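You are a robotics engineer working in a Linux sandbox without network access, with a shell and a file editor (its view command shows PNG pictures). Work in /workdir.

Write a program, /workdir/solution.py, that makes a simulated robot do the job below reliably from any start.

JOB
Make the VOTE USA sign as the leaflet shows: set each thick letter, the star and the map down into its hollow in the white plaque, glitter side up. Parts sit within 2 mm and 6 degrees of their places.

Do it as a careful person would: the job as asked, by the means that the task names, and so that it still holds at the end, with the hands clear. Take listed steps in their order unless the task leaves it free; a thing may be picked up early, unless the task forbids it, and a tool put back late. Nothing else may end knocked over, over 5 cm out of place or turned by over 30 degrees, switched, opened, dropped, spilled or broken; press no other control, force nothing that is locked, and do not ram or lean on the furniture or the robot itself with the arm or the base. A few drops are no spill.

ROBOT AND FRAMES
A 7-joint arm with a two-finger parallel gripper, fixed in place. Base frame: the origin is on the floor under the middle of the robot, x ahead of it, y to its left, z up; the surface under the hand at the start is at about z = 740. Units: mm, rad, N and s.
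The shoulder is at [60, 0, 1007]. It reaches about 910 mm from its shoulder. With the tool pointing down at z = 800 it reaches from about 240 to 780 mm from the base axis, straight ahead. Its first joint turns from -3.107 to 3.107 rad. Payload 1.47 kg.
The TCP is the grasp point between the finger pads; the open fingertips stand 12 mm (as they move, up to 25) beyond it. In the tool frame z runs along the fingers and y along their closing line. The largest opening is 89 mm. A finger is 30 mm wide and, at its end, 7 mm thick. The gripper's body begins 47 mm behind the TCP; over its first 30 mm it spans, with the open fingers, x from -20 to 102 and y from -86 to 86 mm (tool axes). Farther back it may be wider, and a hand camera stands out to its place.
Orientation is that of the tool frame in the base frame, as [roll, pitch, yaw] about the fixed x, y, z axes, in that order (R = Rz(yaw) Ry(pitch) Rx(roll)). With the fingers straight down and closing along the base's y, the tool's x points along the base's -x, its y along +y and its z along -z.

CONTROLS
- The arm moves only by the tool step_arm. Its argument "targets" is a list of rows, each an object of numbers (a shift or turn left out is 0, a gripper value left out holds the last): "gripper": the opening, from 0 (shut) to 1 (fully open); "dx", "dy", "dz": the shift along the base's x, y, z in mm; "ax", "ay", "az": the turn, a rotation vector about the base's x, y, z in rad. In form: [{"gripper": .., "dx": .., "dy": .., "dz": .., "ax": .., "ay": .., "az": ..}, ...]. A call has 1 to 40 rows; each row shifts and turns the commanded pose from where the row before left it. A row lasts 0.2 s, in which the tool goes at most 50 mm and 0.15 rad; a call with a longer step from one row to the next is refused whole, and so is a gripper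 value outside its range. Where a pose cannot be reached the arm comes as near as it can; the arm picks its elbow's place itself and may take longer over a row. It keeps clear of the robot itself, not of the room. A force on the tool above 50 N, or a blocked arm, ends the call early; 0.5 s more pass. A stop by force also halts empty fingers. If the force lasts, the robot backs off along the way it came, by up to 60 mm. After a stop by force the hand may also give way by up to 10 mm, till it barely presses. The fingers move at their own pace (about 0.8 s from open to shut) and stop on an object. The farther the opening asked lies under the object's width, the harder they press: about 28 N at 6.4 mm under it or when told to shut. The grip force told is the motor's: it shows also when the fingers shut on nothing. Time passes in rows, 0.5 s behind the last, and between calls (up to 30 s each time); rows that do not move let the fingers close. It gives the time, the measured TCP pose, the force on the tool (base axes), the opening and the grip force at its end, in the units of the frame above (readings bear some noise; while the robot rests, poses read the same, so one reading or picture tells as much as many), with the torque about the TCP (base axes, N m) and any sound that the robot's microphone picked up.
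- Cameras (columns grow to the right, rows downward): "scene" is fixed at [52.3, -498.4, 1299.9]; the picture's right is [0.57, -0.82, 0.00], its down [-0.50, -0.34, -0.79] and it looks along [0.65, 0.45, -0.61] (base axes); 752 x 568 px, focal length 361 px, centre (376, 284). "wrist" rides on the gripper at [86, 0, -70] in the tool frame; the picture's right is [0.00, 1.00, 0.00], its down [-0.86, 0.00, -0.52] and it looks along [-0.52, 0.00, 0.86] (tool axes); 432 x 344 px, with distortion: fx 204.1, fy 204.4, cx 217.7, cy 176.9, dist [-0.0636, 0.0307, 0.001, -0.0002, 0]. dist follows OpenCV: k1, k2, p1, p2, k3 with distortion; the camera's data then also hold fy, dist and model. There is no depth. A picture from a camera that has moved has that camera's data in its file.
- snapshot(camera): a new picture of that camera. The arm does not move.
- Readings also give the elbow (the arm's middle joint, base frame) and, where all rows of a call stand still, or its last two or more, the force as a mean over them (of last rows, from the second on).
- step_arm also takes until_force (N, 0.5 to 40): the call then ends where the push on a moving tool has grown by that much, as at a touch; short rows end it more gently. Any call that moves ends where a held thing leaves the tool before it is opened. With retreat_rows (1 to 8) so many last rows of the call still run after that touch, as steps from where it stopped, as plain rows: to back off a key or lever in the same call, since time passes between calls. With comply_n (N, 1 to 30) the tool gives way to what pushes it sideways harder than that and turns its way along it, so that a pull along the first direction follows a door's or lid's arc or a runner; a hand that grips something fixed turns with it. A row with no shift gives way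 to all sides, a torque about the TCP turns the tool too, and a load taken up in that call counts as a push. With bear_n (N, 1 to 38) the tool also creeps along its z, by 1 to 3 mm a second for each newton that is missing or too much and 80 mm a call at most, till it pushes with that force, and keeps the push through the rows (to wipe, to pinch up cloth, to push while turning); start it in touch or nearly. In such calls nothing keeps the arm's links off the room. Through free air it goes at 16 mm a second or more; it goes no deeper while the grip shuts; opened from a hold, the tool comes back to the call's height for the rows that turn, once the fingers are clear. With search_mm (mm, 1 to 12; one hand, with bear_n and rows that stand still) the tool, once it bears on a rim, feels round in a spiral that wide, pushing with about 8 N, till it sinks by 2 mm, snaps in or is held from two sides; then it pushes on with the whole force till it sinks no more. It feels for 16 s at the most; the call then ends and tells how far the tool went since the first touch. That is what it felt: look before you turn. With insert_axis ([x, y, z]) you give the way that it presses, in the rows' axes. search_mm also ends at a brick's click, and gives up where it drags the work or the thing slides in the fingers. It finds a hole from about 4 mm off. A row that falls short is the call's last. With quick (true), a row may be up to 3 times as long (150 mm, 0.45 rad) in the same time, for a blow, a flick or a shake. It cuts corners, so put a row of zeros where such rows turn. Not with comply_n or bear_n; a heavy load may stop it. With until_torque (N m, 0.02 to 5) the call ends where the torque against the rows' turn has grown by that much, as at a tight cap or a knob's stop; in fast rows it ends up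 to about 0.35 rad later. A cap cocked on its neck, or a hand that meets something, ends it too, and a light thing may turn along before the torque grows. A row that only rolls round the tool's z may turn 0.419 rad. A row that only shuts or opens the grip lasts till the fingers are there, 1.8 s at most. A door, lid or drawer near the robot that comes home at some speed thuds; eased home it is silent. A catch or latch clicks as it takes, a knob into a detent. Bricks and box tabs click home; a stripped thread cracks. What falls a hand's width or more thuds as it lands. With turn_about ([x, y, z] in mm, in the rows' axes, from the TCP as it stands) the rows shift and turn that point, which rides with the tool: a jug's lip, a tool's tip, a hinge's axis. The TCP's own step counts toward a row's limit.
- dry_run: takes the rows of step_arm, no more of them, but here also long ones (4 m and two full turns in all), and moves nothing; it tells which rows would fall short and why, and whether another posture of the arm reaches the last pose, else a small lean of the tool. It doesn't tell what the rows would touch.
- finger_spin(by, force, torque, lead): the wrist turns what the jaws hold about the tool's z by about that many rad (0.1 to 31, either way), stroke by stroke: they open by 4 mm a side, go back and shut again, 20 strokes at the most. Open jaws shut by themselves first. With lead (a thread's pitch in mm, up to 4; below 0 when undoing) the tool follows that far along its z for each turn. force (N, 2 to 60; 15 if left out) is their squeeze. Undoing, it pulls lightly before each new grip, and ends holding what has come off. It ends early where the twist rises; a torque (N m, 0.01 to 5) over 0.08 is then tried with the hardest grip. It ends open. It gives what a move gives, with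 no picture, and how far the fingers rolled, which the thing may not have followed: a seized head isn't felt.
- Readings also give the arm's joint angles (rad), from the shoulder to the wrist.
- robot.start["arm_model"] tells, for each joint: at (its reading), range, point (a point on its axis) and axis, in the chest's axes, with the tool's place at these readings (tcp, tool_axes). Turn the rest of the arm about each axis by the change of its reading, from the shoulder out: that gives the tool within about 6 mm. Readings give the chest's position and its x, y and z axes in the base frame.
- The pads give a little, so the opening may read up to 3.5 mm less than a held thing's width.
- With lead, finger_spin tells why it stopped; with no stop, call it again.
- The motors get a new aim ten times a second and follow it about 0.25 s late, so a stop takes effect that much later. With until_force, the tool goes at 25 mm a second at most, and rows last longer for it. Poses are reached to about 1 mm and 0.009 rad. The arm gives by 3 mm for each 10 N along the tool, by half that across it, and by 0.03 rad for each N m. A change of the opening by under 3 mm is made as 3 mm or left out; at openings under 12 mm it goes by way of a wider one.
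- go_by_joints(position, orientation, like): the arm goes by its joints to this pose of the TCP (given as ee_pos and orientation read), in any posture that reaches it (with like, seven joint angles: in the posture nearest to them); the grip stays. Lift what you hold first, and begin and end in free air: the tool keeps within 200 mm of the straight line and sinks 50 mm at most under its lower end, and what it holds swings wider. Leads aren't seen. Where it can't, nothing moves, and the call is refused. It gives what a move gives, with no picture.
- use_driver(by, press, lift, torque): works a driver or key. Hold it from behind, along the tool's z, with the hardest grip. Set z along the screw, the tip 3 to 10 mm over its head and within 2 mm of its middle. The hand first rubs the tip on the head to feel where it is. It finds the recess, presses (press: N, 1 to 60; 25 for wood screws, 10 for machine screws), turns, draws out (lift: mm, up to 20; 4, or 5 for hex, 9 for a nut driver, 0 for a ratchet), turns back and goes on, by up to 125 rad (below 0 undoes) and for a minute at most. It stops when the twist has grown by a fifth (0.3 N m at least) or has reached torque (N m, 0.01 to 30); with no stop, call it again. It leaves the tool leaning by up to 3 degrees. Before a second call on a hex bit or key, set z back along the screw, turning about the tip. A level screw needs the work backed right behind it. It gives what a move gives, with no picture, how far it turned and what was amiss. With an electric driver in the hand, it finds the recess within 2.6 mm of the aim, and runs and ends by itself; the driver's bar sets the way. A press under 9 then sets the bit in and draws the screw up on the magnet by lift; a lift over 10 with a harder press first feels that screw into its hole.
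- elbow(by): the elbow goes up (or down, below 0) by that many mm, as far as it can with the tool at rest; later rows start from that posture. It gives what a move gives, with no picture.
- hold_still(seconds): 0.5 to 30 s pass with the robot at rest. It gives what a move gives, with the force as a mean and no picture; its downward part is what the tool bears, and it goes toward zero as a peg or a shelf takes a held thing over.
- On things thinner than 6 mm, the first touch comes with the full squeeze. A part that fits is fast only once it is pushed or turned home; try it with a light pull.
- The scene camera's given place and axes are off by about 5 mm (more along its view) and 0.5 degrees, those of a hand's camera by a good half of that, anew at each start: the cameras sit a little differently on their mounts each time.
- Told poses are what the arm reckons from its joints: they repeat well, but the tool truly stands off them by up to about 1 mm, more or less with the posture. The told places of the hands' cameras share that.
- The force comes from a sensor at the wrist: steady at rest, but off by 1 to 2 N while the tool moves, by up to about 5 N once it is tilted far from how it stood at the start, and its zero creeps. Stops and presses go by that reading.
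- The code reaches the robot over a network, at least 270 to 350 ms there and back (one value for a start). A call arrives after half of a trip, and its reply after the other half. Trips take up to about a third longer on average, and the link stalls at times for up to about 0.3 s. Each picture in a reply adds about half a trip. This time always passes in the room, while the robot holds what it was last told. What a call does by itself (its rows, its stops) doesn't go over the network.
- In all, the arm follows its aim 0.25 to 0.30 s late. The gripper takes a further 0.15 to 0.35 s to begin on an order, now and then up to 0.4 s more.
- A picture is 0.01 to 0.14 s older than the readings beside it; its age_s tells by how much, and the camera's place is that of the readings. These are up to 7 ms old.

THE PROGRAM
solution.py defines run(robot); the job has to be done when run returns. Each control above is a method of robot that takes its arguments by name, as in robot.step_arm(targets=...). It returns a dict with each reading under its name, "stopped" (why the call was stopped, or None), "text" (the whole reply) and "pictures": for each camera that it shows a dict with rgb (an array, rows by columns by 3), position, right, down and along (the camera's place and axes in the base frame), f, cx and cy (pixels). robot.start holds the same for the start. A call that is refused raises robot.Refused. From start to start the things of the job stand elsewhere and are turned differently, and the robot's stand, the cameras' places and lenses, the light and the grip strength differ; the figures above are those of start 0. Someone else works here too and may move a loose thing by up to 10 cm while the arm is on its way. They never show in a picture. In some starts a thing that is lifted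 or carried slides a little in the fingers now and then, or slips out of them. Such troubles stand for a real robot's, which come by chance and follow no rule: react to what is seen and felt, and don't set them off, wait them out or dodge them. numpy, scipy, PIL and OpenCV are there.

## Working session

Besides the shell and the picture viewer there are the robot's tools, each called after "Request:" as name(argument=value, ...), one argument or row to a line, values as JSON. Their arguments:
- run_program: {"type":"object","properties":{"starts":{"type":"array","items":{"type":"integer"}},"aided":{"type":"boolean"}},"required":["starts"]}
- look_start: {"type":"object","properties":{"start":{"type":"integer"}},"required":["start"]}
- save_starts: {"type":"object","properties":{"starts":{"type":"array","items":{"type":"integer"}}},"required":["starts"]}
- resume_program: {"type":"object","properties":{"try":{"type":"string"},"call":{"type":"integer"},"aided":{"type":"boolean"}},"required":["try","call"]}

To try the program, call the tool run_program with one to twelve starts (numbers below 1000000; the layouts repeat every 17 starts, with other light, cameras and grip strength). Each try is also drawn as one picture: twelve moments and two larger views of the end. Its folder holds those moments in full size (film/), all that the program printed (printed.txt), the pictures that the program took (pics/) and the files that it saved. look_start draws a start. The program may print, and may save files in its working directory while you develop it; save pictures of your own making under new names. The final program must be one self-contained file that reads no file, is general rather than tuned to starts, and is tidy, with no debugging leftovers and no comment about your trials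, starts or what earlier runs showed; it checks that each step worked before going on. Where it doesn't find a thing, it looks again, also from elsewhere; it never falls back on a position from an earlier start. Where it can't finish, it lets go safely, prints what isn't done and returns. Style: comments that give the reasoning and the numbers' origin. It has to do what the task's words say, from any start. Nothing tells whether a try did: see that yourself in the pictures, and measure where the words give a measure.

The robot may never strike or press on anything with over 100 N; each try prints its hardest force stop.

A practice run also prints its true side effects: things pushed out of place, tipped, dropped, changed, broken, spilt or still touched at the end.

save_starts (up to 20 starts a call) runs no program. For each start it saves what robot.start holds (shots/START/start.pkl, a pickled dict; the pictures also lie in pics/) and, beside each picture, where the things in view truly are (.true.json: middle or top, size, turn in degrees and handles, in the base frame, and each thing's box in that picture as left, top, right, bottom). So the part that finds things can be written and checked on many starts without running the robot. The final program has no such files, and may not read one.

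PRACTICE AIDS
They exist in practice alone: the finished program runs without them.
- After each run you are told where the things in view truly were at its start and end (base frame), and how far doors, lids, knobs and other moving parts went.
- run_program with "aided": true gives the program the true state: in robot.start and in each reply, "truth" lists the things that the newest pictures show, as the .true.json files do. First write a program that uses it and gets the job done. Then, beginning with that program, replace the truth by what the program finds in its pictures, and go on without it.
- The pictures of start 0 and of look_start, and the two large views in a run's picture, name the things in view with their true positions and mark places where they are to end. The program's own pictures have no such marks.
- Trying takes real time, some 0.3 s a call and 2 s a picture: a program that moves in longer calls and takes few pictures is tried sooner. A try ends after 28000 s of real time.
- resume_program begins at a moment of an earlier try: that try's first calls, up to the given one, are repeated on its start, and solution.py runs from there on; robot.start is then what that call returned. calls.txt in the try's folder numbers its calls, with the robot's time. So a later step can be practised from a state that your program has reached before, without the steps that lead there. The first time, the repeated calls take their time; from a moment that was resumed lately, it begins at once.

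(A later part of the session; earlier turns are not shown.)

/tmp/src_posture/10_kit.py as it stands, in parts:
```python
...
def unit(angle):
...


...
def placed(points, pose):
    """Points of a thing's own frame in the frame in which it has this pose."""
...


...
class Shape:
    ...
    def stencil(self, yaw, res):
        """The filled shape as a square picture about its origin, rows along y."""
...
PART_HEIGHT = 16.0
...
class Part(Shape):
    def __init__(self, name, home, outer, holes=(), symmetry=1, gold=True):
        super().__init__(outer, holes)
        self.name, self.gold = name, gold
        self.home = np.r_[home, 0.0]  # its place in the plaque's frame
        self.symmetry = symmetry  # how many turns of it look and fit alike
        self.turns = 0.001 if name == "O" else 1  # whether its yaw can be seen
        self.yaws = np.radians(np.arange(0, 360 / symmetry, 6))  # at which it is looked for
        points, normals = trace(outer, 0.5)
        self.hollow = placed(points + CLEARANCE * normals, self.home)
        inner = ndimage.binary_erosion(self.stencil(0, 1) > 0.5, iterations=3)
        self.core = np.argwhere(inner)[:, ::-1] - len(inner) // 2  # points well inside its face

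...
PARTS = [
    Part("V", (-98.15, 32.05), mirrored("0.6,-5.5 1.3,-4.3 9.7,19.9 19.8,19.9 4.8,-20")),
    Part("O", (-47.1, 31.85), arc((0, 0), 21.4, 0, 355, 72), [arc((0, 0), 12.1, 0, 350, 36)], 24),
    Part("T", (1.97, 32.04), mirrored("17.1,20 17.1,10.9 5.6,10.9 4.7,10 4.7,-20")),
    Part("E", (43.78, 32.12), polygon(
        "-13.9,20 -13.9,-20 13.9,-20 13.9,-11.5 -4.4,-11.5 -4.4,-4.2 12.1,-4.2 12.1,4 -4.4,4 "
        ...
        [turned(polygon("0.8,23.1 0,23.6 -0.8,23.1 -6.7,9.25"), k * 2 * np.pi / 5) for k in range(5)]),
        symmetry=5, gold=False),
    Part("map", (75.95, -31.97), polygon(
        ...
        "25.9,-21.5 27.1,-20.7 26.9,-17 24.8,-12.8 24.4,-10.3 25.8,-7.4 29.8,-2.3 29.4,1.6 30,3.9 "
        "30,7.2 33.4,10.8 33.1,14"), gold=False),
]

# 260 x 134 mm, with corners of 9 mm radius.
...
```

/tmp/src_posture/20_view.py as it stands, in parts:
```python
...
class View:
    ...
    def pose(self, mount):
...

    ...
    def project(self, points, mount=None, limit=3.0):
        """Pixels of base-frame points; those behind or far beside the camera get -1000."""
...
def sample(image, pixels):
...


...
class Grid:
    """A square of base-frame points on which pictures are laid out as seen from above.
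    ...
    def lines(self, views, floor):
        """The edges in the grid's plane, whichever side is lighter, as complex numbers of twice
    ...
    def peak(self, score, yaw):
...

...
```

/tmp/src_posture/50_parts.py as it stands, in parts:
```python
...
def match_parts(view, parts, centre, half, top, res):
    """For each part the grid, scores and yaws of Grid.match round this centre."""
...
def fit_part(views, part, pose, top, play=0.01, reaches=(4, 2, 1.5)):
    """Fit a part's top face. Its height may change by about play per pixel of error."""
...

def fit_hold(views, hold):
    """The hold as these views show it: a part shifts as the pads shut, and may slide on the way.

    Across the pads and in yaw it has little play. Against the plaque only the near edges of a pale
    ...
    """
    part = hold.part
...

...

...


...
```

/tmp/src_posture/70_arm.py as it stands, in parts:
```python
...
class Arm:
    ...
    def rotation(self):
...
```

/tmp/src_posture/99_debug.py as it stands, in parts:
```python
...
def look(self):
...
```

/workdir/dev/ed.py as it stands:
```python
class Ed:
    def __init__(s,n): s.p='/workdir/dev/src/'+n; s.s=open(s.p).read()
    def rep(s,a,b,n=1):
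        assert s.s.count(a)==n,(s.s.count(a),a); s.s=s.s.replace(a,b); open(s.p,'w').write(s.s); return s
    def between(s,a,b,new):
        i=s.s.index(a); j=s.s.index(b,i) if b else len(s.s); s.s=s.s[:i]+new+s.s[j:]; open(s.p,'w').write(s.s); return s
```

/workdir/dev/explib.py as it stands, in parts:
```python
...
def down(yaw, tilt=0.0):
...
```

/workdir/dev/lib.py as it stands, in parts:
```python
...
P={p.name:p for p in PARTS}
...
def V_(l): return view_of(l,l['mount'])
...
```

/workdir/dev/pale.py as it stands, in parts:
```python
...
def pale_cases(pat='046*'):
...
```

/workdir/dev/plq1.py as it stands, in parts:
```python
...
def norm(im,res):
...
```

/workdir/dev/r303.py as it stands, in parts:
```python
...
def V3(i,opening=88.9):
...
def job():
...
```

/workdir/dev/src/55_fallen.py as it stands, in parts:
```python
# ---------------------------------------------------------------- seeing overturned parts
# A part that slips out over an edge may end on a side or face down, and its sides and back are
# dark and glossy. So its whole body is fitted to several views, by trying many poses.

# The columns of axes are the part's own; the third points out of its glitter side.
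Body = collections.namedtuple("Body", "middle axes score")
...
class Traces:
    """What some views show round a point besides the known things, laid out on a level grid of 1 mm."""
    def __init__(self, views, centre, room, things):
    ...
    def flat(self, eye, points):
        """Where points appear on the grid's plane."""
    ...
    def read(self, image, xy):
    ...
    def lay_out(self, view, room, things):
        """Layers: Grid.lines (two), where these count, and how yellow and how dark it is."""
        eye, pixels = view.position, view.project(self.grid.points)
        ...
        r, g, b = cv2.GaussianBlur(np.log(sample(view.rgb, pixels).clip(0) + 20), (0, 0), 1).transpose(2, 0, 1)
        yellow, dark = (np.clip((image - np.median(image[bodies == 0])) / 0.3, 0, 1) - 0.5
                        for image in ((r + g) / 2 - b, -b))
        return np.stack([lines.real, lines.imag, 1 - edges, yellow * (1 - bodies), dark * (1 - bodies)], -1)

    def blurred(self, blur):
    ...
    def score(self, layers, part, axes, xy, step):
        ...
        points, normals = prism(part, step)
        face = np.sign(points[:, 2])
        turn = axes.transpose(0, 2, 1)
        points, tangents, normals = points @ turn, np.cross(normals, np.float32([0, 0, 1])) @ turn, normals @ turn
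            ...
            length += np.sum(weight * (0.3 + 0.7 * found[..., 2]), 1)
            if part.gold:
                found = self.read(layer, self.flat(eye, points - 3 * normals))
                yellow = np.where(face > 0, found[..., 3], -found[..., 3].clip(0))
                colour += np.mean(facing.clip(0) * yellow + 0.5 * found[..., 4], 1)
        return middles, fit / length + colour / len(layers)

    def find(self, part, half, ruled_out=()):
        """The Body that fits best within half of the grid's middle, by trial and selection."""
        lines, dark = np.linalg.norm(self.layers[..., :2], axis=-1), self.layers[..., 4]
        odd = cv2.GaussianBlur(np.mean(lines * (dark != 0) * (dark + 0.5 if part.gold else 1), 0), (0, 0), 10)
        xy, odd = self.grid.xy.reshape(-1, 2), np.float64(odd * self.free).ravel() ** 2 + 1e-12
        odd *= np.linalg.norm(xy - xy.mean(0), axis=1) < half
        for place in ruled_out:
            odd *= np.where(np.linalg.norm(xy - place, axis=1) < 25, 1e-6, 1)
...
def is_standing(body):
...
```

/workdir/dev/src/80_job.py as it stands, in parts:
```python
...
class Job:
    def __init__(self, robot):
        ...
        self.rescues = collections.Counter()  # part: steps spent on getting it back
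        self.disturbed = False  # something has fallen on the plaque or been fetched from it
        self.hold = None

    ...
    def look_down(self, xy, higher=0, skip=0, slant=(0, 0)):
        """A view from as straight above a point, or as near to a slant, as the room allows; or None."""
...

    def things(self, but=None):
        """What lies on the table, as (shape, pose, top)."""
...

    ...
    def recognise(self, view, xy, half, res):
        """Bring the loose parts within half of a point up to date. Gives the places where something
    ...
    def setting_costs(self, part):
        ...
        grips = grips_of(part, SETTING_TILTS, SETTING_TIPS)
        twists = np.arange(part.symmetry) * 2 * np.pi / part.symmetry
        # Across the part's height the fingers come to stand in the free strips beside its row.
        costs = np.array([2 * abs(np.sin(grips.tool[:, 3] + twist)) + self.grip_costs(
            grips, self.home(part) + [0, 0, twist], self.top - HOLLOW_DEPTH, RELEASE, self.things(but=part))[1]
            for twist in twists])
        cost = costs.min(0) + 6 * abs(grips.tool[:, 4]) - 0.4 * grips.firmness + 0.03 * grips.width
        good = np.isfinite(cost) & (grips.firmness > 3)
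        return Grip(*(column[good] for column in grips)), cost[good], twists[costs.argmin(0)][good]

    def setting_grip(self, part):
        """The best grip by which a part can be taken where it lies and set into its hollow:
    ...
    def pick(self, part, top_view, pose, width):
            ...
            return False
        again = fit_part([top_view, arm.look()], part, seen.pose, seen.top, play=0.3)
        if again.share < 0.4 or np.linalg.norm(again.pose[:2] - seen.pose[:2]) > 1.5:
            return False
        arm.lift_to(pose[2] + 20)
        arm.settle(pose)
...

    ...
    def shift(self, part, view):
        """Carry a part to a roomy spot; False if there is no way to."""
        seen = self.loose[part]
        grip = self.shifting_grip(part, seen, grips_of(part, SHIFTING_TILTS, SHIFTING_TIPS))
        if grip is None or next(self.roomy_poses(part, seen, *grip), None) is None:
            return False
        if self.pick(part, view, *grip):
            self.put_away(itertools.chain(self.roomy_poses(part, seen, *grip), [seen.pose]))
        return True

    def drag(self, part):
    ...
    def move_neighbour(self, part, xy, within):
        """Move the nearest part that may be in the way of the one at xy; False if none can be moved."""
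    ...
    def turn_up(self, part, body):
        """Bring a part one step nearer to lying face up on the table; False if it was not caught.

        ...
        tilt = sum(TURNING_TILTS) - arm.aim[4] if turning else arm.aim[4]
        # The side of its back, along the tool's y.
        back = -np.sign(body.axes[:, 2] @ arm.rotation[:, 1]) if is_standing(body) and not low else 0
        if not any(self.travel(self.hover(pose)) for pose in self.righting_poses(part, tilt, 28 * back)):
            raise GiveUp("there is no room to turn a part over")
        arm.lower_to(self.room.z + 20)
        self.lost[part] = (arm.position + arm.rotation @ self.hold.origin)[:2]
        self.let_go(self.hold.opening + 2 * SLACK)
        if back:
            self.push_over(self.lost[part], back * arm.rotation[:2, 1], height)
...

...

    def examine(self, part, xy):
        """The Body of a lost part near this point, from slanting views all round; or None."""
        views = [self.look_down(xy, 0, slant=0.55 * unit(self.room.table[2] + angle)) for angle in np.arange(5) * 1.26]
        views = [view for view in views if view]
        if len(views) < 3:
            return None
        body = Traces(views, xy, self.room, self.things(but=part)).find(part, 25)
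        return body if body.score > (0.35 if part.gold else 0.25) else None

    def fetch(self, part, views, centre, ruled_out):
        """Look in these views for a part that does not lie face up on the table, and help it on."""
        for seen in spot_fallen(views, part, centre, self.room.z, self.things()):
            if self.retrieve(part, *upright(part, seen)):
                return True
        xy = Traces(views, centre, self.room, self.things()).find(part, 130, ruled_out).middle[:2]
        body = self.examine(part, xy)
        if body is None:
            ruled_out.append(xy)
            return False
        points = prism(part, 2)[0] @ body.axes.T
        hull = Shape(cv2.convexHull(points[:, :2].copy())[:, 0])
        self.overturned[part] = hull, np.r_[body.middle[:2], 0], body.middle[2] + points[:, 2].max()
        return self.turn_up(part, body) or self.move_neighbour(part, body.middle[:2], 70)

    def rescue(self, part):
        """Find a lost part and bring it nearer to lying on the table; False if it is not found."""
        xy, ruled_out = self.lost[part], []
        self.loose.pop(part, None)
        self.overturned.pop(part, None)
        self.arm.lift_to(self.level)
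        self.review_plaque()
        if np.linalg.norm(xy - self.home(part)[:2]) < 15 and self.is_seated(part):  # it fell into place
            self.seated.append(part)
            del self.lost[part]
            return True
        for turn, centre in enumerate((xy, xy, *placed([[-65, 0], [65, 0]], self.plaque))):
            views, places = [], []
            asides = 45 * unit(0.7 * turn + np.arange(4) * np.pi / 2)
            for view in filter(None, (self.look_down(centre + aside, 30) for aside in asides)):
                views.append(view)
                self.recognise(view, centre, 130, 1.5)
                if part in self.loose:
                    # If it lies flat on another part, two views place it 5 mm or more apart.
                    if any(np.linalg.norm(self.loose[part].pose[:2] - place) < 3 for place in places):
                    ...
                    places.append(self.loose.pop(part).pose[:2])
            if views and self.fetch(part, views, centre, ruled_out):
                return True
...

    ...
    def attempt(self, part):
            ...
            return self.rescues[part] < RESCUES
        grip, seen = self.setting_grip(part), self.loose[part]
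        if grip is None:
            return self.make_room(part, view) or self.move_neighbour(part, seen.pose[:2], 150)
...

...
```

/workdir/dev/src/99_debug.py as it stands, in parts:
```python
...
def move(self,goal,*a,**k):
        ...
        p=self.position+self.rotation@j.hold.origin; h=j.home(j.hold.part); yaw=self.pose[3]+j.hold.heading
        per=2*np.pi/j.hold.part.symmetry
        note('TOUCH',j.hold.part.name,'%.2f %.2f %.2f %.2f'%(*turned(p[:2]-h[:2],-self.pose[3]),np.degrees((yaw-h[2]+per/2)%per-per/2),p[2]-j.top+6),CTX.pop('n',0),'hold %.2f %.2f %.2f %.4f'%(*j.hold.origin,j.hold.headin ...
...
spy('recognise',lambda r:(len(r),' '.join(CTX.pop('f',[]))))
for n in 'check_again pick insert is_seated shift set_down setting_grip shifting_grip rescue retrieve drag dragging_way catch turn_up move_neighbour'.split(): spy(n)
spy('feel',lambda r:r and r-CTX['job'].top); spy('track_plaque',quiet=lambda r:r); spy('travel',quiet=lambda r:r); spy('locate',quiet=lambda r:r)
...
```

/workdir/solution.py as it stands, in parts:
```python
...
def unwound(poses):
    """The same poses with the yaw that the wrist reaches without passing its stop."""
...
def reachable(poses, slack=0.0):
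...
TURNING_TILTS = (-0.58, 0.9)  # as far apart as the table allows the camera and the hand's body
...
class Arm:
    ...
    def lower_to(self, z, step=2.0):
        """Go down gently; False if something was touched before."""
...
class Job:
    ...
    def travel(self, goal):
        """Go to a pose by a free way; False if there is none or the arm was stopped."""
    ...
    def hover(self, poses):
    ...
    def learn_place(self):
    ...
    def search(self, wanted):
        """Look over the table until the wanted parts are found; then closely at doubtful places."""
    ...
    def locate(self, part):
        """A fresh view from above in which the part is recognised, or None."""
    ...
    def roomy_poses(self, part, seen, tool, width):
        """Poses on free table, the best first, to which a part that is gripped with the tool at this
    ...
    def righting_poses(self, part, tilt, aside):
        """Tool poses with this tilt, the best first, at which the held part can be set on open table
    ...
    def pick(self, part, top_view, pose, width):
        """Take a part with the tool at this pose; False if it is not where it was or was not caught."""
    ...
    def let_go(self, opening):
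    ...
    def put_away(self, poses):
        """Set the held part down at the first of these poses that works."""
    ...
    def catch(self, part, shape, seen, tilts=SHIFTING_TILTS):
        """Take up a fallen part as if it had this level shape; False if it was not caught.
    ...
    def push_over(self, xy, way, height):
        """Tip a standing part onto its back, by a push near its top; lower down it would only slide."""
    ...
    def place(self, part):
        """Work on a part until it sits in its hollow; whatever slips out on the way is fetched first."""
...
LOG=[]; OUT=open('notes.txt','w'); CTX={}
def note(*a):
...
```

View /workdir/dev/a.png

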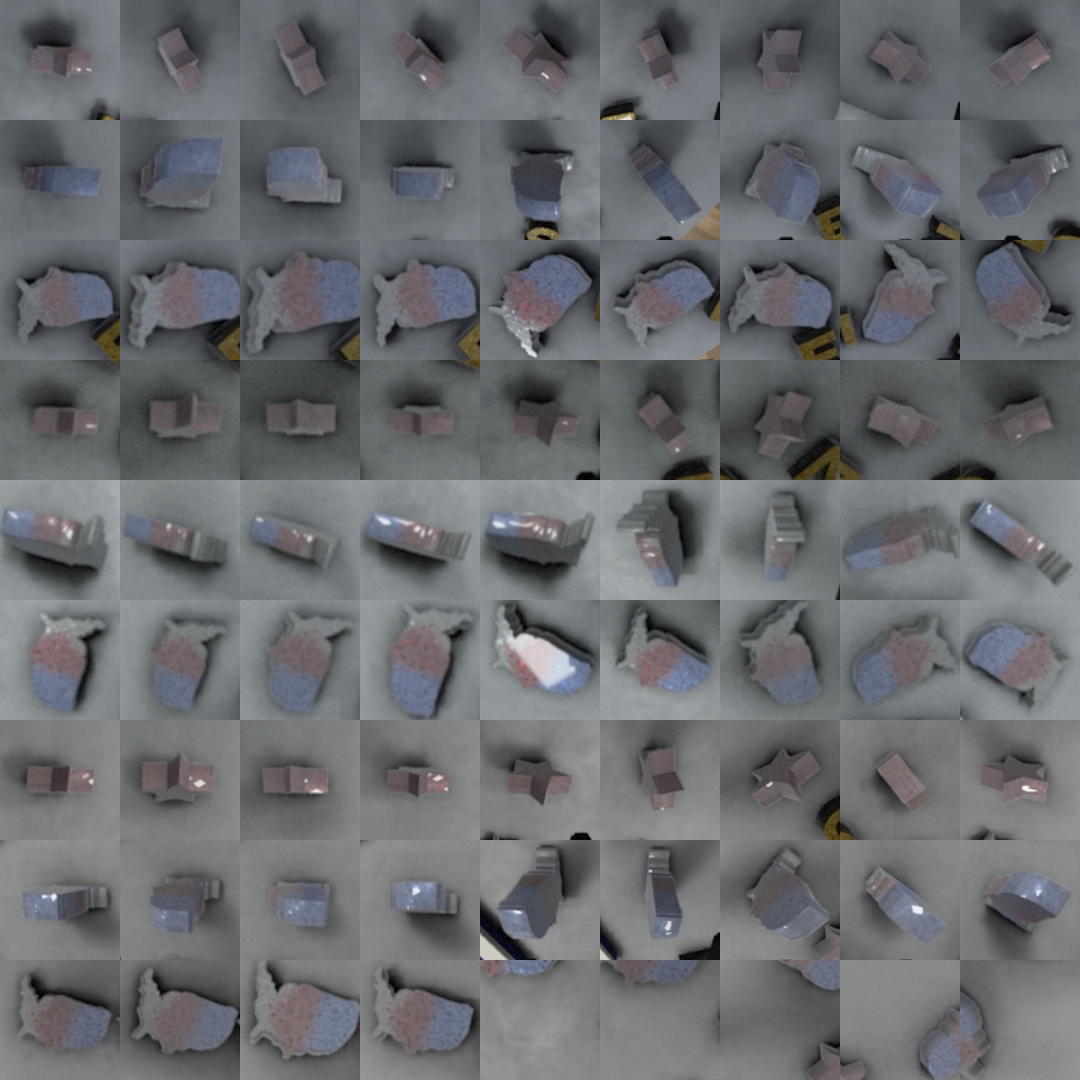

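```bash
cd /workdir/dev; cat > /tmp/e.py <<'E'
from ed import Ed
e=Ed('10_kit.py')
e.rep('''    def __init__(self, name, home, outer, holes=(), symmetry=1, gold=True):
        super().__init__(outer, holes)
        self.name, self.gold = name, gold
''','''    def __init__(self, name, home, outer, holes=(), symmetry=1, red=None):
        super().__init__(outer, holes)
        self.name, self.gold = name, red is None
        self.red = red  # a pale part is red between these two x, blue left of them and silver on the right
''')
e.rep('symmetry=5, gold=False),','symmetry=5, red=(-24, 24)),')
e.rep('33.1,14"), gold=False),\n]\n','33.1,14"), red=(-12, 12)),\n]\nSTAR = PARTS[-2]\n')
e=Ed('55_fallen.py')
e.rep('''# A part that slips out over an edge may end on a side or face down, and its sides and back are
# dark and glossy. So its whole body is fitted to several views, by trying many poses.
''','''# A part that slips out over an edge may end on a side or face down. A letter's sides and back are
# dark and glossy, the pale parts have their colours all through. So the whole body is fitted to
# several views, by trying many poses.
''')
e.rep('''        """Layers: Grid.lines (two), where these count, and how yellow and how dark it is."""''','''        """Layers: Grid.lines (two), where these count, and how yellow, dark, red and blue it is."""''')
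e.rep('''        yellow, dark = (np.clip((image - np.median(image[bodies == 0])) / 0.3, 0, 1) - 0.5
                        for image in ((r + g) / 2 - b, -b))
        return np.stack([lines.real, lines.imag, 1 - edges, yellow * (1 - bodies), dark * (1 - bodies)], -1)
''','''        tints = [(np.clip((image - np.median(image[bodies == 0])) / full, 0, 1) - 0.5) * (1 - bodies)
                 for image, full in (((r + g) / 2 - b, 0.3), (-b, 0.3), (r - g, 0.12), (b - g, 0.12))]
        return np.stack([lines.real, lines.imag, 1 - edges, *tints], -1)
''')
e.rep('''        face = np.sign(points[:, 2])
''','''        face, stripe = np.sign(points[:, 2]), np.searchsorted(part.red or (), points[:, 0])
''')
e.rep('''            if part.gold:
                found = self.read(layer, self.flat(eye, points - 3 * normals))
                yellow = np.where(face > 0, found[..., 3], -found[..., 3].clip(0))
                colour += np.mean(facing.clip(0) * yellow + 0.5 * found[..., 4], 1)
''','''            yellow, dark, red, blue = np.moveaxis(self.read(layer, self.flat(eye, points - 3 * normals))[..., 3:], -1, 0)
            if part.gold:
                colour += np.mean(facing.clip(0) * np.where(face > 0, yellow, -yellow.clip(0)) + 0.5 * dark, 1)
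            else:
                colour += 0.5 * np.mean(np.where(stripe == 0, blue, red)[:, stripe < 2], 1)
''')
e.rep('''        lines, dark = np.linalg.norm(self.layers[..., :2], axis=-1), self.layers[..., 4]
        odd = cv2.GaussianBlur(np.mean(lines * (dark != 0) * (dark + 0.5 if part.gold else 1), 0), (0, 0), 10)
''','''        lines, tint = np.linalg.norm(self.layers[..., :2], axis=-1), self.layers[..., 4 if part.gold else 5]
        odd = cv2.GaussianBlur(np.mean(lines * (tint != 0) * (tint + 0.5), 0), (0, 0), 10)
''')
E
PYTHONPATH=. python3 /tmp/e.py; grep -n "gold=" src/*.py; sed -i 's/Pool(6)/Pool(2)/' t54.py; OMP_NUM_THREADS=1 python3 t54.py
```

```text
303  map  flip 180 | d   1 tilt 179 up 1.00 s0.64 | d   1 tilt 179 up 1.00 s0.60  8s
401  map  flip   0 | d   0 tilt   1 up-1.00 s0.76 | d   1 tilt   0 up-1.00 s0.68  8s
402  map  flip 180 | d   1 tilt 180 up 1.00 s0.74 | d   1 tilt 179 up 1.00 s0.65  8s
404  map  flip 180 | d   1 tilt 180 up 1.00 s0.78 | d   2 tilt 179 up 1.00 s0.68  8s
405  map  flip 180 | d   2 tilt 178 up 1.00 s0.65 | d   1 tilt 180 up 1.00 s0.60  8s
407  map  flip 180 | d   1 tilt 179 up 1.00 s0.59 | d   0 tilt 179 up 1.00 s0.55  8s
409  map  flip 180 | d   1 tilt 180 up 1.00 s0.73 | d  33 tilt   1 up-1.00 s0.18  8s
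411  map  flip  90 | d 153 tilt  75 up-0.26 s0.21 | d   1 tilt  90 up 0.00 s0.27  8s
303  map stand  90 | d   3 tilt  99 up-0.99 s0.25 | d   1 tilt  90 up 0.99 s0.37  8s
401  map stand  90 | d   1 tilt  90 up 1.00 s0.22 | d   2 tilt  90 up 1.00 s0.31  8s
402  map stand  90 | d   0 tilt  89 up 0.99 s0.31 | d   0 tilt  90 up 0.99 s0.36  8s
404  map stand  90 | d   1 tilt  91 up 0.99 s0.34 | d   1 tilt  91 up 0.99 s0.35  8s
405  map stand  90 | d   3 tilt  90 up-0.99 s0.24 | d   1 tilt  90 up 0.99 s0.36  8s
407  map stand  90 | d   4 tilt  92 up-0.96 s0.25 | d   1 tilt  88 up 0.96 s0.29  8s
409  map stand  90 | d  64 tilt  73 up-0.76 s0.19 | d   1 tilt  90 up 1.00 s0.32  8s
411  map stand  90 | d 111 tilt  74 up 0.28 s0.24 | d   1 tilt  90 up 1.00 s0.29  8s
303  map    up   0 | d   0 tilt   0 up 1.00 s0.84 | d   1 tilt   0 up 1.00 s0.70  8s
303 star  flip 180 | d   2 tilt 178 up 1.00 s0.63 | d   2 tilt 179 up 1.00 s0.56  6s
401 star  flip 180 | d   2 tilt 178 up 1.00 s0.68 | d   2 tilt   0 up-1.00 s0.56  6s
402 star  flip 180 | d   3 tilt   4 up-1.00 s0.64 | d   3 tilt 180 up 1.00 s0.57  6s
405 star  flip 180 | d   2 tilt   2 up-1.00 s0.65 | d   2 tilt 179 up 1.00 s0.58  6s
407 star  flip 180 | d   3 tilt   0 up-1.00 s0.68 | d   3 tilt 180 up 1.00 s0.63  6s
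409 star  flip 180 | d   1 tilt   1 up-1.00 s0.64 | d   2 tilt   1 up-1.00 s0.58  6s
303 star stand  90 | d   3 tilt  90 up 1.00 s0.32 | d   2 tilt  89 up 1.00 s0.35  6s
401 star stand  90 | d   3 tilt  90 up-1.00 s0.35 | d   3 tilt  91 up 0.99 s0.35  6s
402 star stand  90 | d   2 tilt  90 up-1.00 s0.30 | d   2 tilt  91 up 0.99 s0.30  5s
405 star stand  90 | d   3 tilt  90 up-1.00 s0.32 | d   3 tilt  91 up 0.99 s0.36  5s
407 star stand  90 | d   2 tilt  92 up-1.00 s0.33 | d   2 tilt  91 up 0.99 s0.32  5s
409 star stand  90 | d   2 tilt  90 up 1.00 s0.31 | d   2 tilt  88 up 1.00 s0.38  6s
303 star    up   0 | d   2 tilt 180 up-1.00 s0.61 | d   2 tilt 179 up-1.00 s0.57  6s
```

```bash
cd /workdir/dev; cat > /tmp/e.py <<'E'
from ed import Ed
e=Ed('55_fallen.py')
e.rep('''        odd *= np.linalg.norm(xy - xy.mean(0), axis=1) < half
''','''        far = np.linalg.norm(xy - xy.mean(0), axis=1)
        odd *= (far < half) / (1 + (far / 40) ** 2)  # it seldom gets far
''')
E
PYTHONPATH=. python3 /tmp/e.py; OMP_NUM_THREADS=1 python3 t54.py map | grep -E "stand|411"; cat > t56.py <<'E'
from r303 import *
star=P['star']; j=job()
for ids,c in (((485,489,492,495),(449,-306)),((568,570,573,575),(449,-306)),((810,812,814,816),(449,-306)),((810,812,814,816),(400,-246)),((616,618,621,623),(420,-75))):
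    b=Traces([V3(i) for i in ids],np.array(c,float),j.room,j.things()).find(star,130); print(b.middle,b.axes[:,2],b.score)
E
python3 t56.py; grep -l "Traces" t*.py; grep -h BODY ../runs/0[34]*/notes.txt | grep -E "star|map" | head -20
```

```text
411  map  flip  90 | d   1 tilt  90 up 0.00 s0.27 | d   1 tilt  90 up 0.00 s0.27  7s
303  map stand  90 | d   3 tilt  99 up-0.99 s0.25 | d   1 tilt  89 up 0.99 s0.37  7s
401  map stand  90 | d   2 tilt  90 up 1.00 s0.19 | d   1 tilt  90 up 1.00 s0.32  7s
402  map stand  90 | d   1 tilt  89 up 0.99 s0.31 | d   1 tilt  89 up 0.99 s0.36  7s
404  map stand  90 | d   1 tilt  91 up 0.99 s0.34 | d   1 tilt  90 up 0.99 s0.35  7s
405  map stand  90 | d   2 tilt  90 up-0.99 s0.24 | d   2 tilt  90 up 0.99 s0.38  8s
407  map stand  90 | d   3 tilt  92 up-0.96 s0.25 | d   1 tilt  88 up 0.96 s0.29  8s
409  map stand  90 | d  77 tilt  90 up-0.85 s0.19 | d   2 tilt  90 up 1.00 s0.30  7s
411  map stand  90 | d 113 tilt 106 up-0.29 s0.24 | d   1 tilt  91 up 0.99 s0.29  7s
[ 437.39 -305.15  758.73] [0.86 0.52 0.  ] 0.36102945
[ 437.1  -304.82  758.96] [-0.86 -0.51 -0.  ] 0.33059424
[ 437.44 -304.57  758.98] [-0.87 -0.49 -0.01] 0.36546522
[ 437.31 -304.69  758.76] [0.86 0.5  0.01] 0.36305803
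[454.71 -17.1  777.43] [-0.11 -0.99 -0.13] 0.20216915
t39.py
t54.py
t56.py
 2429 BODY map 130 4 ([325.0, 319.0, 762.0], 90) -> [324. 320. 762.] 89 s0.28
 2477 BODY map 25 5 ([325.0, 319.0, 762.0], 90) -> [325. 320. 762.] 91 s0.25
 2543 BODY map 130 4 ([325.0, 319.0, 762.0], 90) -> [349. 329. 776.] 109 s0.20
 2590 BODY map 25 5 ([325.0, 319.0, 762.0], 90) -> [325. 320. 762.] 90 s0.27
 2634 BODY map 130 4 ([562.0, 206.0, 762.0], 90) -> [492. 306. 771.] 51 s0.32
 2681 BODY map 25 5 ([562.0, 206.0, 762.0], 90) -> [477. 299. 762.] 77 s0.20
 1984 BODY map 130 4 ([429.0, 254.0, 759.0], 20) -> [430. 254. 760.] 21 s0.43
 2008 BODY map 25 5 ([441.0, 259.0, 758.0], 19) -> [442. 258. 758.] 19 s0.39
 1559 BODY star 130 4 ([638.0, 162.0, 764.0], 0) -> [545. 227. 764.] 109 s0.29
 1594 BODY star 25 5 ([638.0, 162.0, 764.0], 0) -> [553. 245. 772.] 93 s0.21
 1625 BODY star 130 4 ([638.0, 162.0, 764.0], 0) -> [583. 259. 764.] 122 s0.28
 1660 BODY star 25 5 ([638.0, 162.0, 764.0], 0) -> [561. 252. 771.] 87 s0.21
 1692 BODY star 130 4 ([638.0, 162.0, 764.0], 0) -> [578. 259. 775.] 70 s0.28
 1723 BODY star 25 5 ([638.0, 162.0, 764.0], 0) -> [554. 245. 772.] 92 s0.21
 1754 BODY star 130 4 ([638.0, 162.0, 764.0], 0) -> [577. 252. 764.] 123 s0.29
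 1788 BODY star 25 5 ([638.0, 162.0, 764.0], 0) -> [562. 253. 772.] 90 s0.22
 1819 BODY star 130 4 ([638.0, 162.0, 764.0], 0) -> [580. 256. 764.] 58 s0.29
 1851 BODY star 25 5 ([638.0, 162.0, 764.0], 0) -> [559. 249. 771.] 91 s0.22
 1882 BODY star 130 4 ([638.0, 162.0, 764.0], 0) -> [581. 257. 764.] 57 s0.27
 1916 BODY star 25 5 ([638.0, 162.0, 764.0], 0) -> [560. 251. 771.] 92 s0.22
```

```bash
cd /workdir/dev; cat > /tmp/e.py <<'E'
from ed import Ed
e=Ed('50_parts.py')
e.rep('''def fit_hold(views, hold):''','''def speckle(view, part, pose, top):
    """The pattern of the glitter on a part's top, between 1 and 6 mm in size, as a vector of length 1."""
    inside = np.float32(ndimage.binary_erosion(part.stencil(0, 0.5) > 0.5, iterations=4))[..., None]
    points = Grid((0, 0), len(inside) // 2 * 0.5, 0.5, top).points
    image = np.log(sample(view.rgb, view.project(placed(points, pose))).clip(0) + 20)
    fine, coarse = (cv2.GaussianBlur(np.dstack([image * inside, inside]), (0, 0), blur)[inside[..., 0] > 0]
                    for blur in (1, 6))
    pattern = (fine[:, :3] / fine[:, 3:] - coarse[:, :3] / coarse[:, 3:]).ravel()
    pattern = np.tanh(pattern / (3 * np.median(abs(pattern)) + 1e-6))  # so that no glare outweighs the rest
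    return pattern / (np.linalg.norm(pattern) + 1e-6)


def fit_hold(views, hold):''')
e=Ed('55_fallen.py')
e.rep('''            yellow, dark, red, blue = np.moveaxis(self.read(layer, self.flat(eye, points - 3 * normals))[..., 3:], -1, 0)
''','''            found = self.read(layer, self.flat(eye, points - 3 * normals))
            yellow, dark, red, blue = np.moveaxis(found[..., 3:], -1, 0)
''')
e=Ed('80_job.py')
e.rep('''        self.disturbed = False  # something has fallen on the plaque or been fetched from it
''','''        self.facing = {}  # part: where its glitter side pointed when a rescue last set it down
        self.speckles = []  # of the star's glitter side, from before it was first lifted
        self.disturbed = False  # something has fallen on the plaque or been fetched from it
''')
e.rep('''    def things(self, but=None):''','''    def look_round(self, xy):
        """Slanting views of a point from five sides, each taken only when it is asked for."""
        slants = 0.55 * unit(self.room.table[2] + np.arange(5) * 2 * np.pi / 5)
        return filter(None, (self.look_down(xy, slant=slant) for slant in slants))

    def things(self, but=None):''')
e.rep('''        again = fit_part([top_view, arm.look()], part, seen.pose, seen.top, play=0.3)
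        if again.share < 0.4 or np.linalg.norm(again.pose[:2] - seen.pose[:2]) > 1.5:
            return False
''','''        views = [top_view, arm.look()]
        again = fit_part(views, part, seen.pose, seen.top, play=0.3)
        if again.share < 0.4 or np.linalg.norm(again.pose[:2] - seen.pose[:2]) > 1.5:
            return False
        if part is STAR and not self.speckles:
            self.speckles = [speckle(view, part, again.pose, again.top) for view in views]
''')
e.rep('''        # The side of its back, along the tool's y.
        back = -np.sign(body.axes[:, 2] @ arm.rotation[:, 1]) if is_standing(body) and not low else 0
''','''        glitter = body.axes[:, 2] @ arm.rotation  # in the tool frame
        back = -np.sign(glitter[1]) if is_standing(body) and not low else 0
''')
e.rep('''        self.lost[part] = (arm.position + arm.rotation @ self.hold.origin)[:2]
''','''        self.lost[part] = (arm.position + arm.rotation @ self.hold.origin)[:2]
        self.facing[part] = arm.rotation @ glitter
''')
e.between('''    def examine(self, part, xy):''','''    def fetch(self''','''    def examine(self, part, xy):
        """The Body of a lost part near this point, or None."""
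        views = list(self.look_round(xy))
        if len(views) < 3:
            return None
        body = Traces(views, xy, self.room, self.things(but=part)).find(part, 25)
        if part is STAR:  # its two sides look alike here; a wrong guess is caught once it lies flat
            likely = self.facing[part] if part in self.facing and is_standing(body) else [0, 0, 1]
            if body.axes[:, 2] @ likely < 0:
                body = body._replace(axes=body.axes * [-1, 1, -1])
        return body if body.score > (0.35 if part.gold else 0.25) else None

    def is_star_face_down(self, first_view):
        """The star has glitter and the same outline on both sides, but not the same speckle. Views of
        one side correlate by 0.4 to 0.8, those of different sides by under 0.2."""
        if not self.speckles:
            return False
        seen, misses = self.loose[STAR], 0
        for view in itertools.chain([first_view], self.look_round(seen.pose)):
            fit = fit_part([view], STAR, seen.pose, seen.top)
            now = [speckle(view, STAR, fit.pose + [0, 0, twist], fit.top) for twist in STAR.twists]
            if np.inner(now, self.speckles).max() > 0.3:
                return False
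            misses += fit.share > 0.5
        return misses >= 3

    def is_on_table(self, part, view, centre, places):
        """Whether a view shows a lost part face up on the table, at one of the places that other views
        have suggested. If not, this view's suggestions are added to them."""
        suggested = self.recognise(view, centre, 130, 1.5)
        if part in self.loose:
            # If it lies flat on another part, two views place it 4 mm or more apart.
            if any(np.linalg.norm(self.loose[part].pose[:2] - place) < 3 for place in places):
                del self.lost[part]
                return True
            suggested.append(self.loose.pop(part).pose[:2])
        places += suggested
        return False

''')
e.between('''                self.recognise(view, centre, 130, 1.5)
                if part in self.loose:
                    # If it lies flat''','''            if views and self.fetch(''','''                if self.is_on_table(part, view, centre, places):
                    return True
            closer = places and self.look_down(min(places, key=lambda place: np.linalg.norm(place - centre)))
            if closer and self.is_on_table(part, closer, centre, places):
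                return True
''')
e.rep('''        grip, seen = self.setting_grip(part), self.loose[part]
''','''        seen = self.loose[part]
        if part is STAR and self.is_star_face_down(view):
            self.lost[part] = seen.pose[:2]
            axes = Rotation.from_euler("ZY", [seen.pose[2], np.pi]).as_matrix()
            body = Body(np.r_[seen.pose[:2], seen.top - PART_HEIGHT / 2], axes, seen.share)
            return self.turn_up(part, body) or self.move_neighbour(part, seen.pose[:2], 70)
        grip = self.setting_grip(part)
''')
e.rep('''        twists = np.arange(part.symmetry) * 2 * np.pi / part.symmetry
        # Across''','''        # Across''')
e.rep('''            for twist in twists])''','''            for twist in part.twists])''')
e.rep('''cost[good], twists[costs.argmin(0)][good]''','''cost[good], part.twists[costs.argmin(0)][good]''')
e=Ed('10_kit.py')
e.rep('''        self.symmetry = symmetry  # how many turns of it look and fit alike
''','''        self.twists = np.arange(symmetry) * 2 * np.pi / symmetry  # turns of it that look and fit alike
''')
e=Ed('99_debug.py')
e.rep('per=2*np.pi/j.hold.part.symmetry','per=2*np.pi/len(j.hold.part.twists)')
e.rep("for n in 'check_again ","for n in 'is_star_face_down check_again ")
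E
PYTHONPATH=. python3 /tmp/e.py; grep -n "symmetry" src/*.py; cat ed.py; sed -n '/def rescue/,/def place/p' src/80_job.py
cat > t57.py <<'E'
from pale import *
D={}
for s,n,kind,ls,t in pale_cases():
    if n!='star' or kind=='stand': continue
    for l in ls['close']+ls['slant']:
        v=V_(l); grid,m=match_parts(v,[STAR],np.array(t['centre'][:2]),15,756.,1.0); pose,best=grid.peak(*m[STAR]); f=fit_part([v],STAR,pose,756.)
        D.setdefault((s,kind),[]).append((v,f))
for (s,kind),vs in D.items():
    ref=[speckle(v,STAR,f.pose,f.top) for v,f in D[s,'up'][:3:2]]
    print(s,kind[:2],*['%.2f(%.1f)'%(np.inner([speckle(v,STAR,f.pose+[0,0,k],f.top) for k in STAR.twists],ref).max(),f.share) for v,f in vs])
E
python3 t57.py
```

```text
src/10_kit.py:124:    def __init__(self, name, home, outer, holes=(), symmetry=1, red=None):
src/10_kit.py:129:        self.twists = np.arange(symmetry) * 2 * np.pi / symmetry  # turns of it that look and fit alike
src/10_kit.py:131:        self.yaws = np.radians(np.arange(0, 360 / symmetry, 6))  # at which it is looked for
src/10_kit.py:160:        "8.8,7.1 16.8,9.3 16,12.7 14,15.6 11.6,17.7 8.8,19.2 2.8,20.5 -3.3,20.6"), symmetry=2),
src/10_kit.py:163:    # The star alone has its origin elsewhere, at its centre of symmetry.
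src/10_kit.py:166:        symmetry=5, red=(-24, 24)),
class Ed:
    def __init__(s,n): s.p='/workdir/dev/src/'+n; s.s=open(s.p).read()
    def rep(s,a,b,n=1):
        assert s.s.count(a)==n,(s.s.count(a),a); s.s=s.s.replace(a,b); open(s.p,'w').write(s.s); return s
    def between(s,a,b,new):
        i=s.s.index(a); j=s.s.index(b,i) if b else len(s.s); s.s=s.s[:i]+new+s.s[j:]; open(s.p,'w').write(s.s); return s
    def rescue(self, part):
        """Find a lost part and bring it nearer to lying on the table; False if it is not found."""
        xy, ruled_out = self.lost[part], []
        self.loose.pop(part, None)
        self.overturned.pop(part, None)
        self.arm.lift_to(self.level)
        self.review_plaque()
        if np.linalg.norm(xy - self.home(part)[:2]) < 15 and self.is_seated(part):  # it fell into place
            self.seated.append(part)
            del self.lost[part]
            return True
        for turn, centre in enumerate((xy, xy, *placed([[-65, 0], [65, 0]], self.plaque))):
            views, places = [], []
            asides = 45 * unit(0.7 * turn + np.arange(4) * np.pi / 2)
            for view in filter(None, (self.look_down(centre + aside, 30) for aside in asides)):
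                views.append(view)
                if self.is_on_table(part, view, centre, places):
                    return True
            closer = places and self.look_down(min(places, key=lambda place: np.linalg.norm(place - centre)))
            if closer and self.is_on_table(part, closer, centre, places):
                return True
            if views and self.fetch(part, views, centre, ruled_out):
                return True
            if turn == 0:  # it may have rolled off
                self.search([part])
            if part in self.loose:
                self.lost[part] = self.loose[part].pose[:2]
                return True
        return False

    # ------------------------------------------------------------ the work

    def attempt(self, part):
        """Bring a part one step nearer to its hollow; False if nothing can be done for it."""
        last = self.loose[part].pose if part in self.loose else self.plaque
        view = self.locate(part)
        if view is None:  # it may lean, or lie on something
            self.lost.setdefault(part, last[:2])
            return self.rescues[part] < RESCUES
        seen = self.loose[part]
        if part is STAR and self.is_star_face_down(view):
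            self.lost[part] = seen.pose[:2]
            axes = Rotation.from_euler("ZY", [seen.pose[2], np.pi]).as_matrix()
            body = Body(np.r_[seen.pose[:2], seen.top - PART_HEIGHT / 2], axes, seen.share)
            return self.turn_up(part, body) or self.move_neighbour(part, seen.pose[:2], 70)
        grip = self.setting_grip(part)
        if grip is None:
            return self.make_room(part, view) or self.move_neighbour(part, seen.pose[:2], 150)
        pose, width, twist = grip
        if self.pick(part, view, pose, width):
            if not self.insert(twist):
                self.put_away(itertools.chain(self.roomy_poses(part, seen, pose, width), [seen.pose]))
                self.review_plaque()
            else:
                self.confirm(part)
        return True

    def place(self, part):
303 up 1.00(1.0) 0.84(0.7) 1.00(0.5) 0.76(0.9) 0.81(0.8) 0.73(0.9)
303 fl 0.13(1.0) 0.14(0.7) 0.12(0.6) 0.11(0.8) 0.13(0.9) 0.10(0.8)
401 up 1.00(1.0) 0.70(0.7) 1.00(0.7) 0.78(1.0) 0.79(0.9) 0.76(0.9)
401 fl 0.15(1.0) 0.15(0.9) 0.17(0.8) 0.08(0.9) 0.12(0.9) 0.12(1.0)
402 up 1.00(1.0) 0.65(0.9) 1.00(0.7) 0.65(0.9) 0.67(0.8) 0.68(0.9)
402 fl 0.13(1.0) 0.07(0.8) 0.14(0.7) 0.09(1.0) 0.09(0.8) 0.09(0.9)
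404 up 1.00(1.0) 0.75(0.7) 1.00(0.8) 0.78(0.9) 0.82(0.8) 0.77(1.0)
405 up 1.00(1.0) 0.62(0.8) 1.00(0.6) 0.57(0.9) 0.66(0.9) 0.56(0.8)
405 fl 0.11(1.0) 0.10(0.8) 0.12(0.7) 0.05(0.8) 0.13(0.9) 0.09(0.8)
407 up 1.00(0.9) 0.59(0.7) 1.00(0.7) 0.64(0.8) 0.67(0.8) 0.58(0.8)
407 fl 0.19(1.0) 0.15(0.6) 0.11(0.9) 0.13(1.0) 0.06(0.7) 0.10(0.8)
409 up 1.00(1.0) 0.55(0.9) 1.00(0.8) 0.81(0.9) 0.81(0.9) 0.80(0.8)
409 fl 0.09(1.0) 0.07(0.8) 0.07(0.6) -0.00(0.9) 0.08(0.9) 0.07(0.7)
411 up 1.00(0.6) 0.09(0.8) 1.00(0.6) 0.53(0.6) 0.53(0.6) 0.55(0.6)
```

```bash
cd /workdir/dev; cat > paletest2.py <<'E'

# development only: overturns the star and the map, and lets the rescue put that right
_att=Job.attempt; DROPPED=set()
def attempt(self,part):
    arm=self.arm
    if part not in DROPPED:
        rng=np.random.default_rng(int(self.plaque[0]*1000)+len(DROPPED))
        view=self.locate(part)
        if view is None: return False
        grip=self.setting_grip(part)
        if grip is None: return _att(self,part)
        seen=self.loose[part]
        if not self.pick(part,view,*grip[:2]): return True
        DROPPED.add(part)
        self.put_away(itertools.chain(self.roomy_poses(part, seen, *grip[:2]), [seen.pose]))
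        if self.locate(part):
            seen=self.loose.pop(part); self.lost[part]=seen.pose[:2]
            if self.catch(part,part,seen,TURNING_TILTS):
                up=arm.rotation[2]
                any(self.travel(self.hover(pose)) for pose in self.righting_poses(part,sum(TURNING_TILTS)-arm.aim[4],0))
                arm.lower_to(self.room.z+20); up=arm.rotation@up; xy=(arm.position+arm.rotation@self.hold.origin)[:2]+8*up[:2]
                self.let_go(self.hold.opening+10); self.lost[part]=xy; kind='stand'
                if rng.random()<.5:
                    for d in (1,-1):
                        g=unwound(np.r_[xy,self.level,arm.aim[3]+d*np.pi/2,0])
                        if reachable(g) and self.travel(g): self.push_over(xy,up[:2]/np.linalg.norm(up[:2]),38); kind='flip'; break
                note('DROP',part.name,kind); self.disturbed=False
            return True
    return _att(self,part)
Job.attempt=attempt
def work(self):
    self.learn_place(); self.search(PARTS)
    for _ in range(2):
        self.rescues.clear()
        for part in PARTS[7:]:
            if part not in self.seated: self.place(part)
    self.look_down(self.plaque,100)
    note('FINAL',[(t['name'][6:15],t['centre'][2],t['tilt']) for t in LOG[-1]['truth'] if 'star' in t['name'] or 'map' in t['name']])
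Job.work=work
E
cat src/*.py paletest2.py > ../solution.py; cat sum.sh
```

```text
cd /workdir/runs; for r in $1; do echo "== $r"; grep -E 'TOUCH|STOP|SLIP|DROP|FALLEN|Error|GiveUp|insert False|is_seated .* False|place .* False|shift |drag |END|pick .* False|travel False|locate|track_plaque|set_down False|rescue|retrieve' $r/notes.txt | grep -v '#' | grep -vE 'STOP lower_to/(drag|retrieve).*changed by' | cut -c1-150 | awk '{ if ($2=="TOUCH") {if ($3!=last) printf "%s:",$3; last=$3; printf "%.0f ",$7} else if ($2=="STOP"||$2=="SLIP"||$2=="END"||$2=="FALLEN"||$2~/Error|GiveUp/||$1~/Error|GiveUp/) {printf "\n   %s\n   ",$0; last=""} else {printf "[%s %s %s] ",$2,$3,$4; last=""} }' | grep -v '^ *$' | head -${2:-40}; done
```

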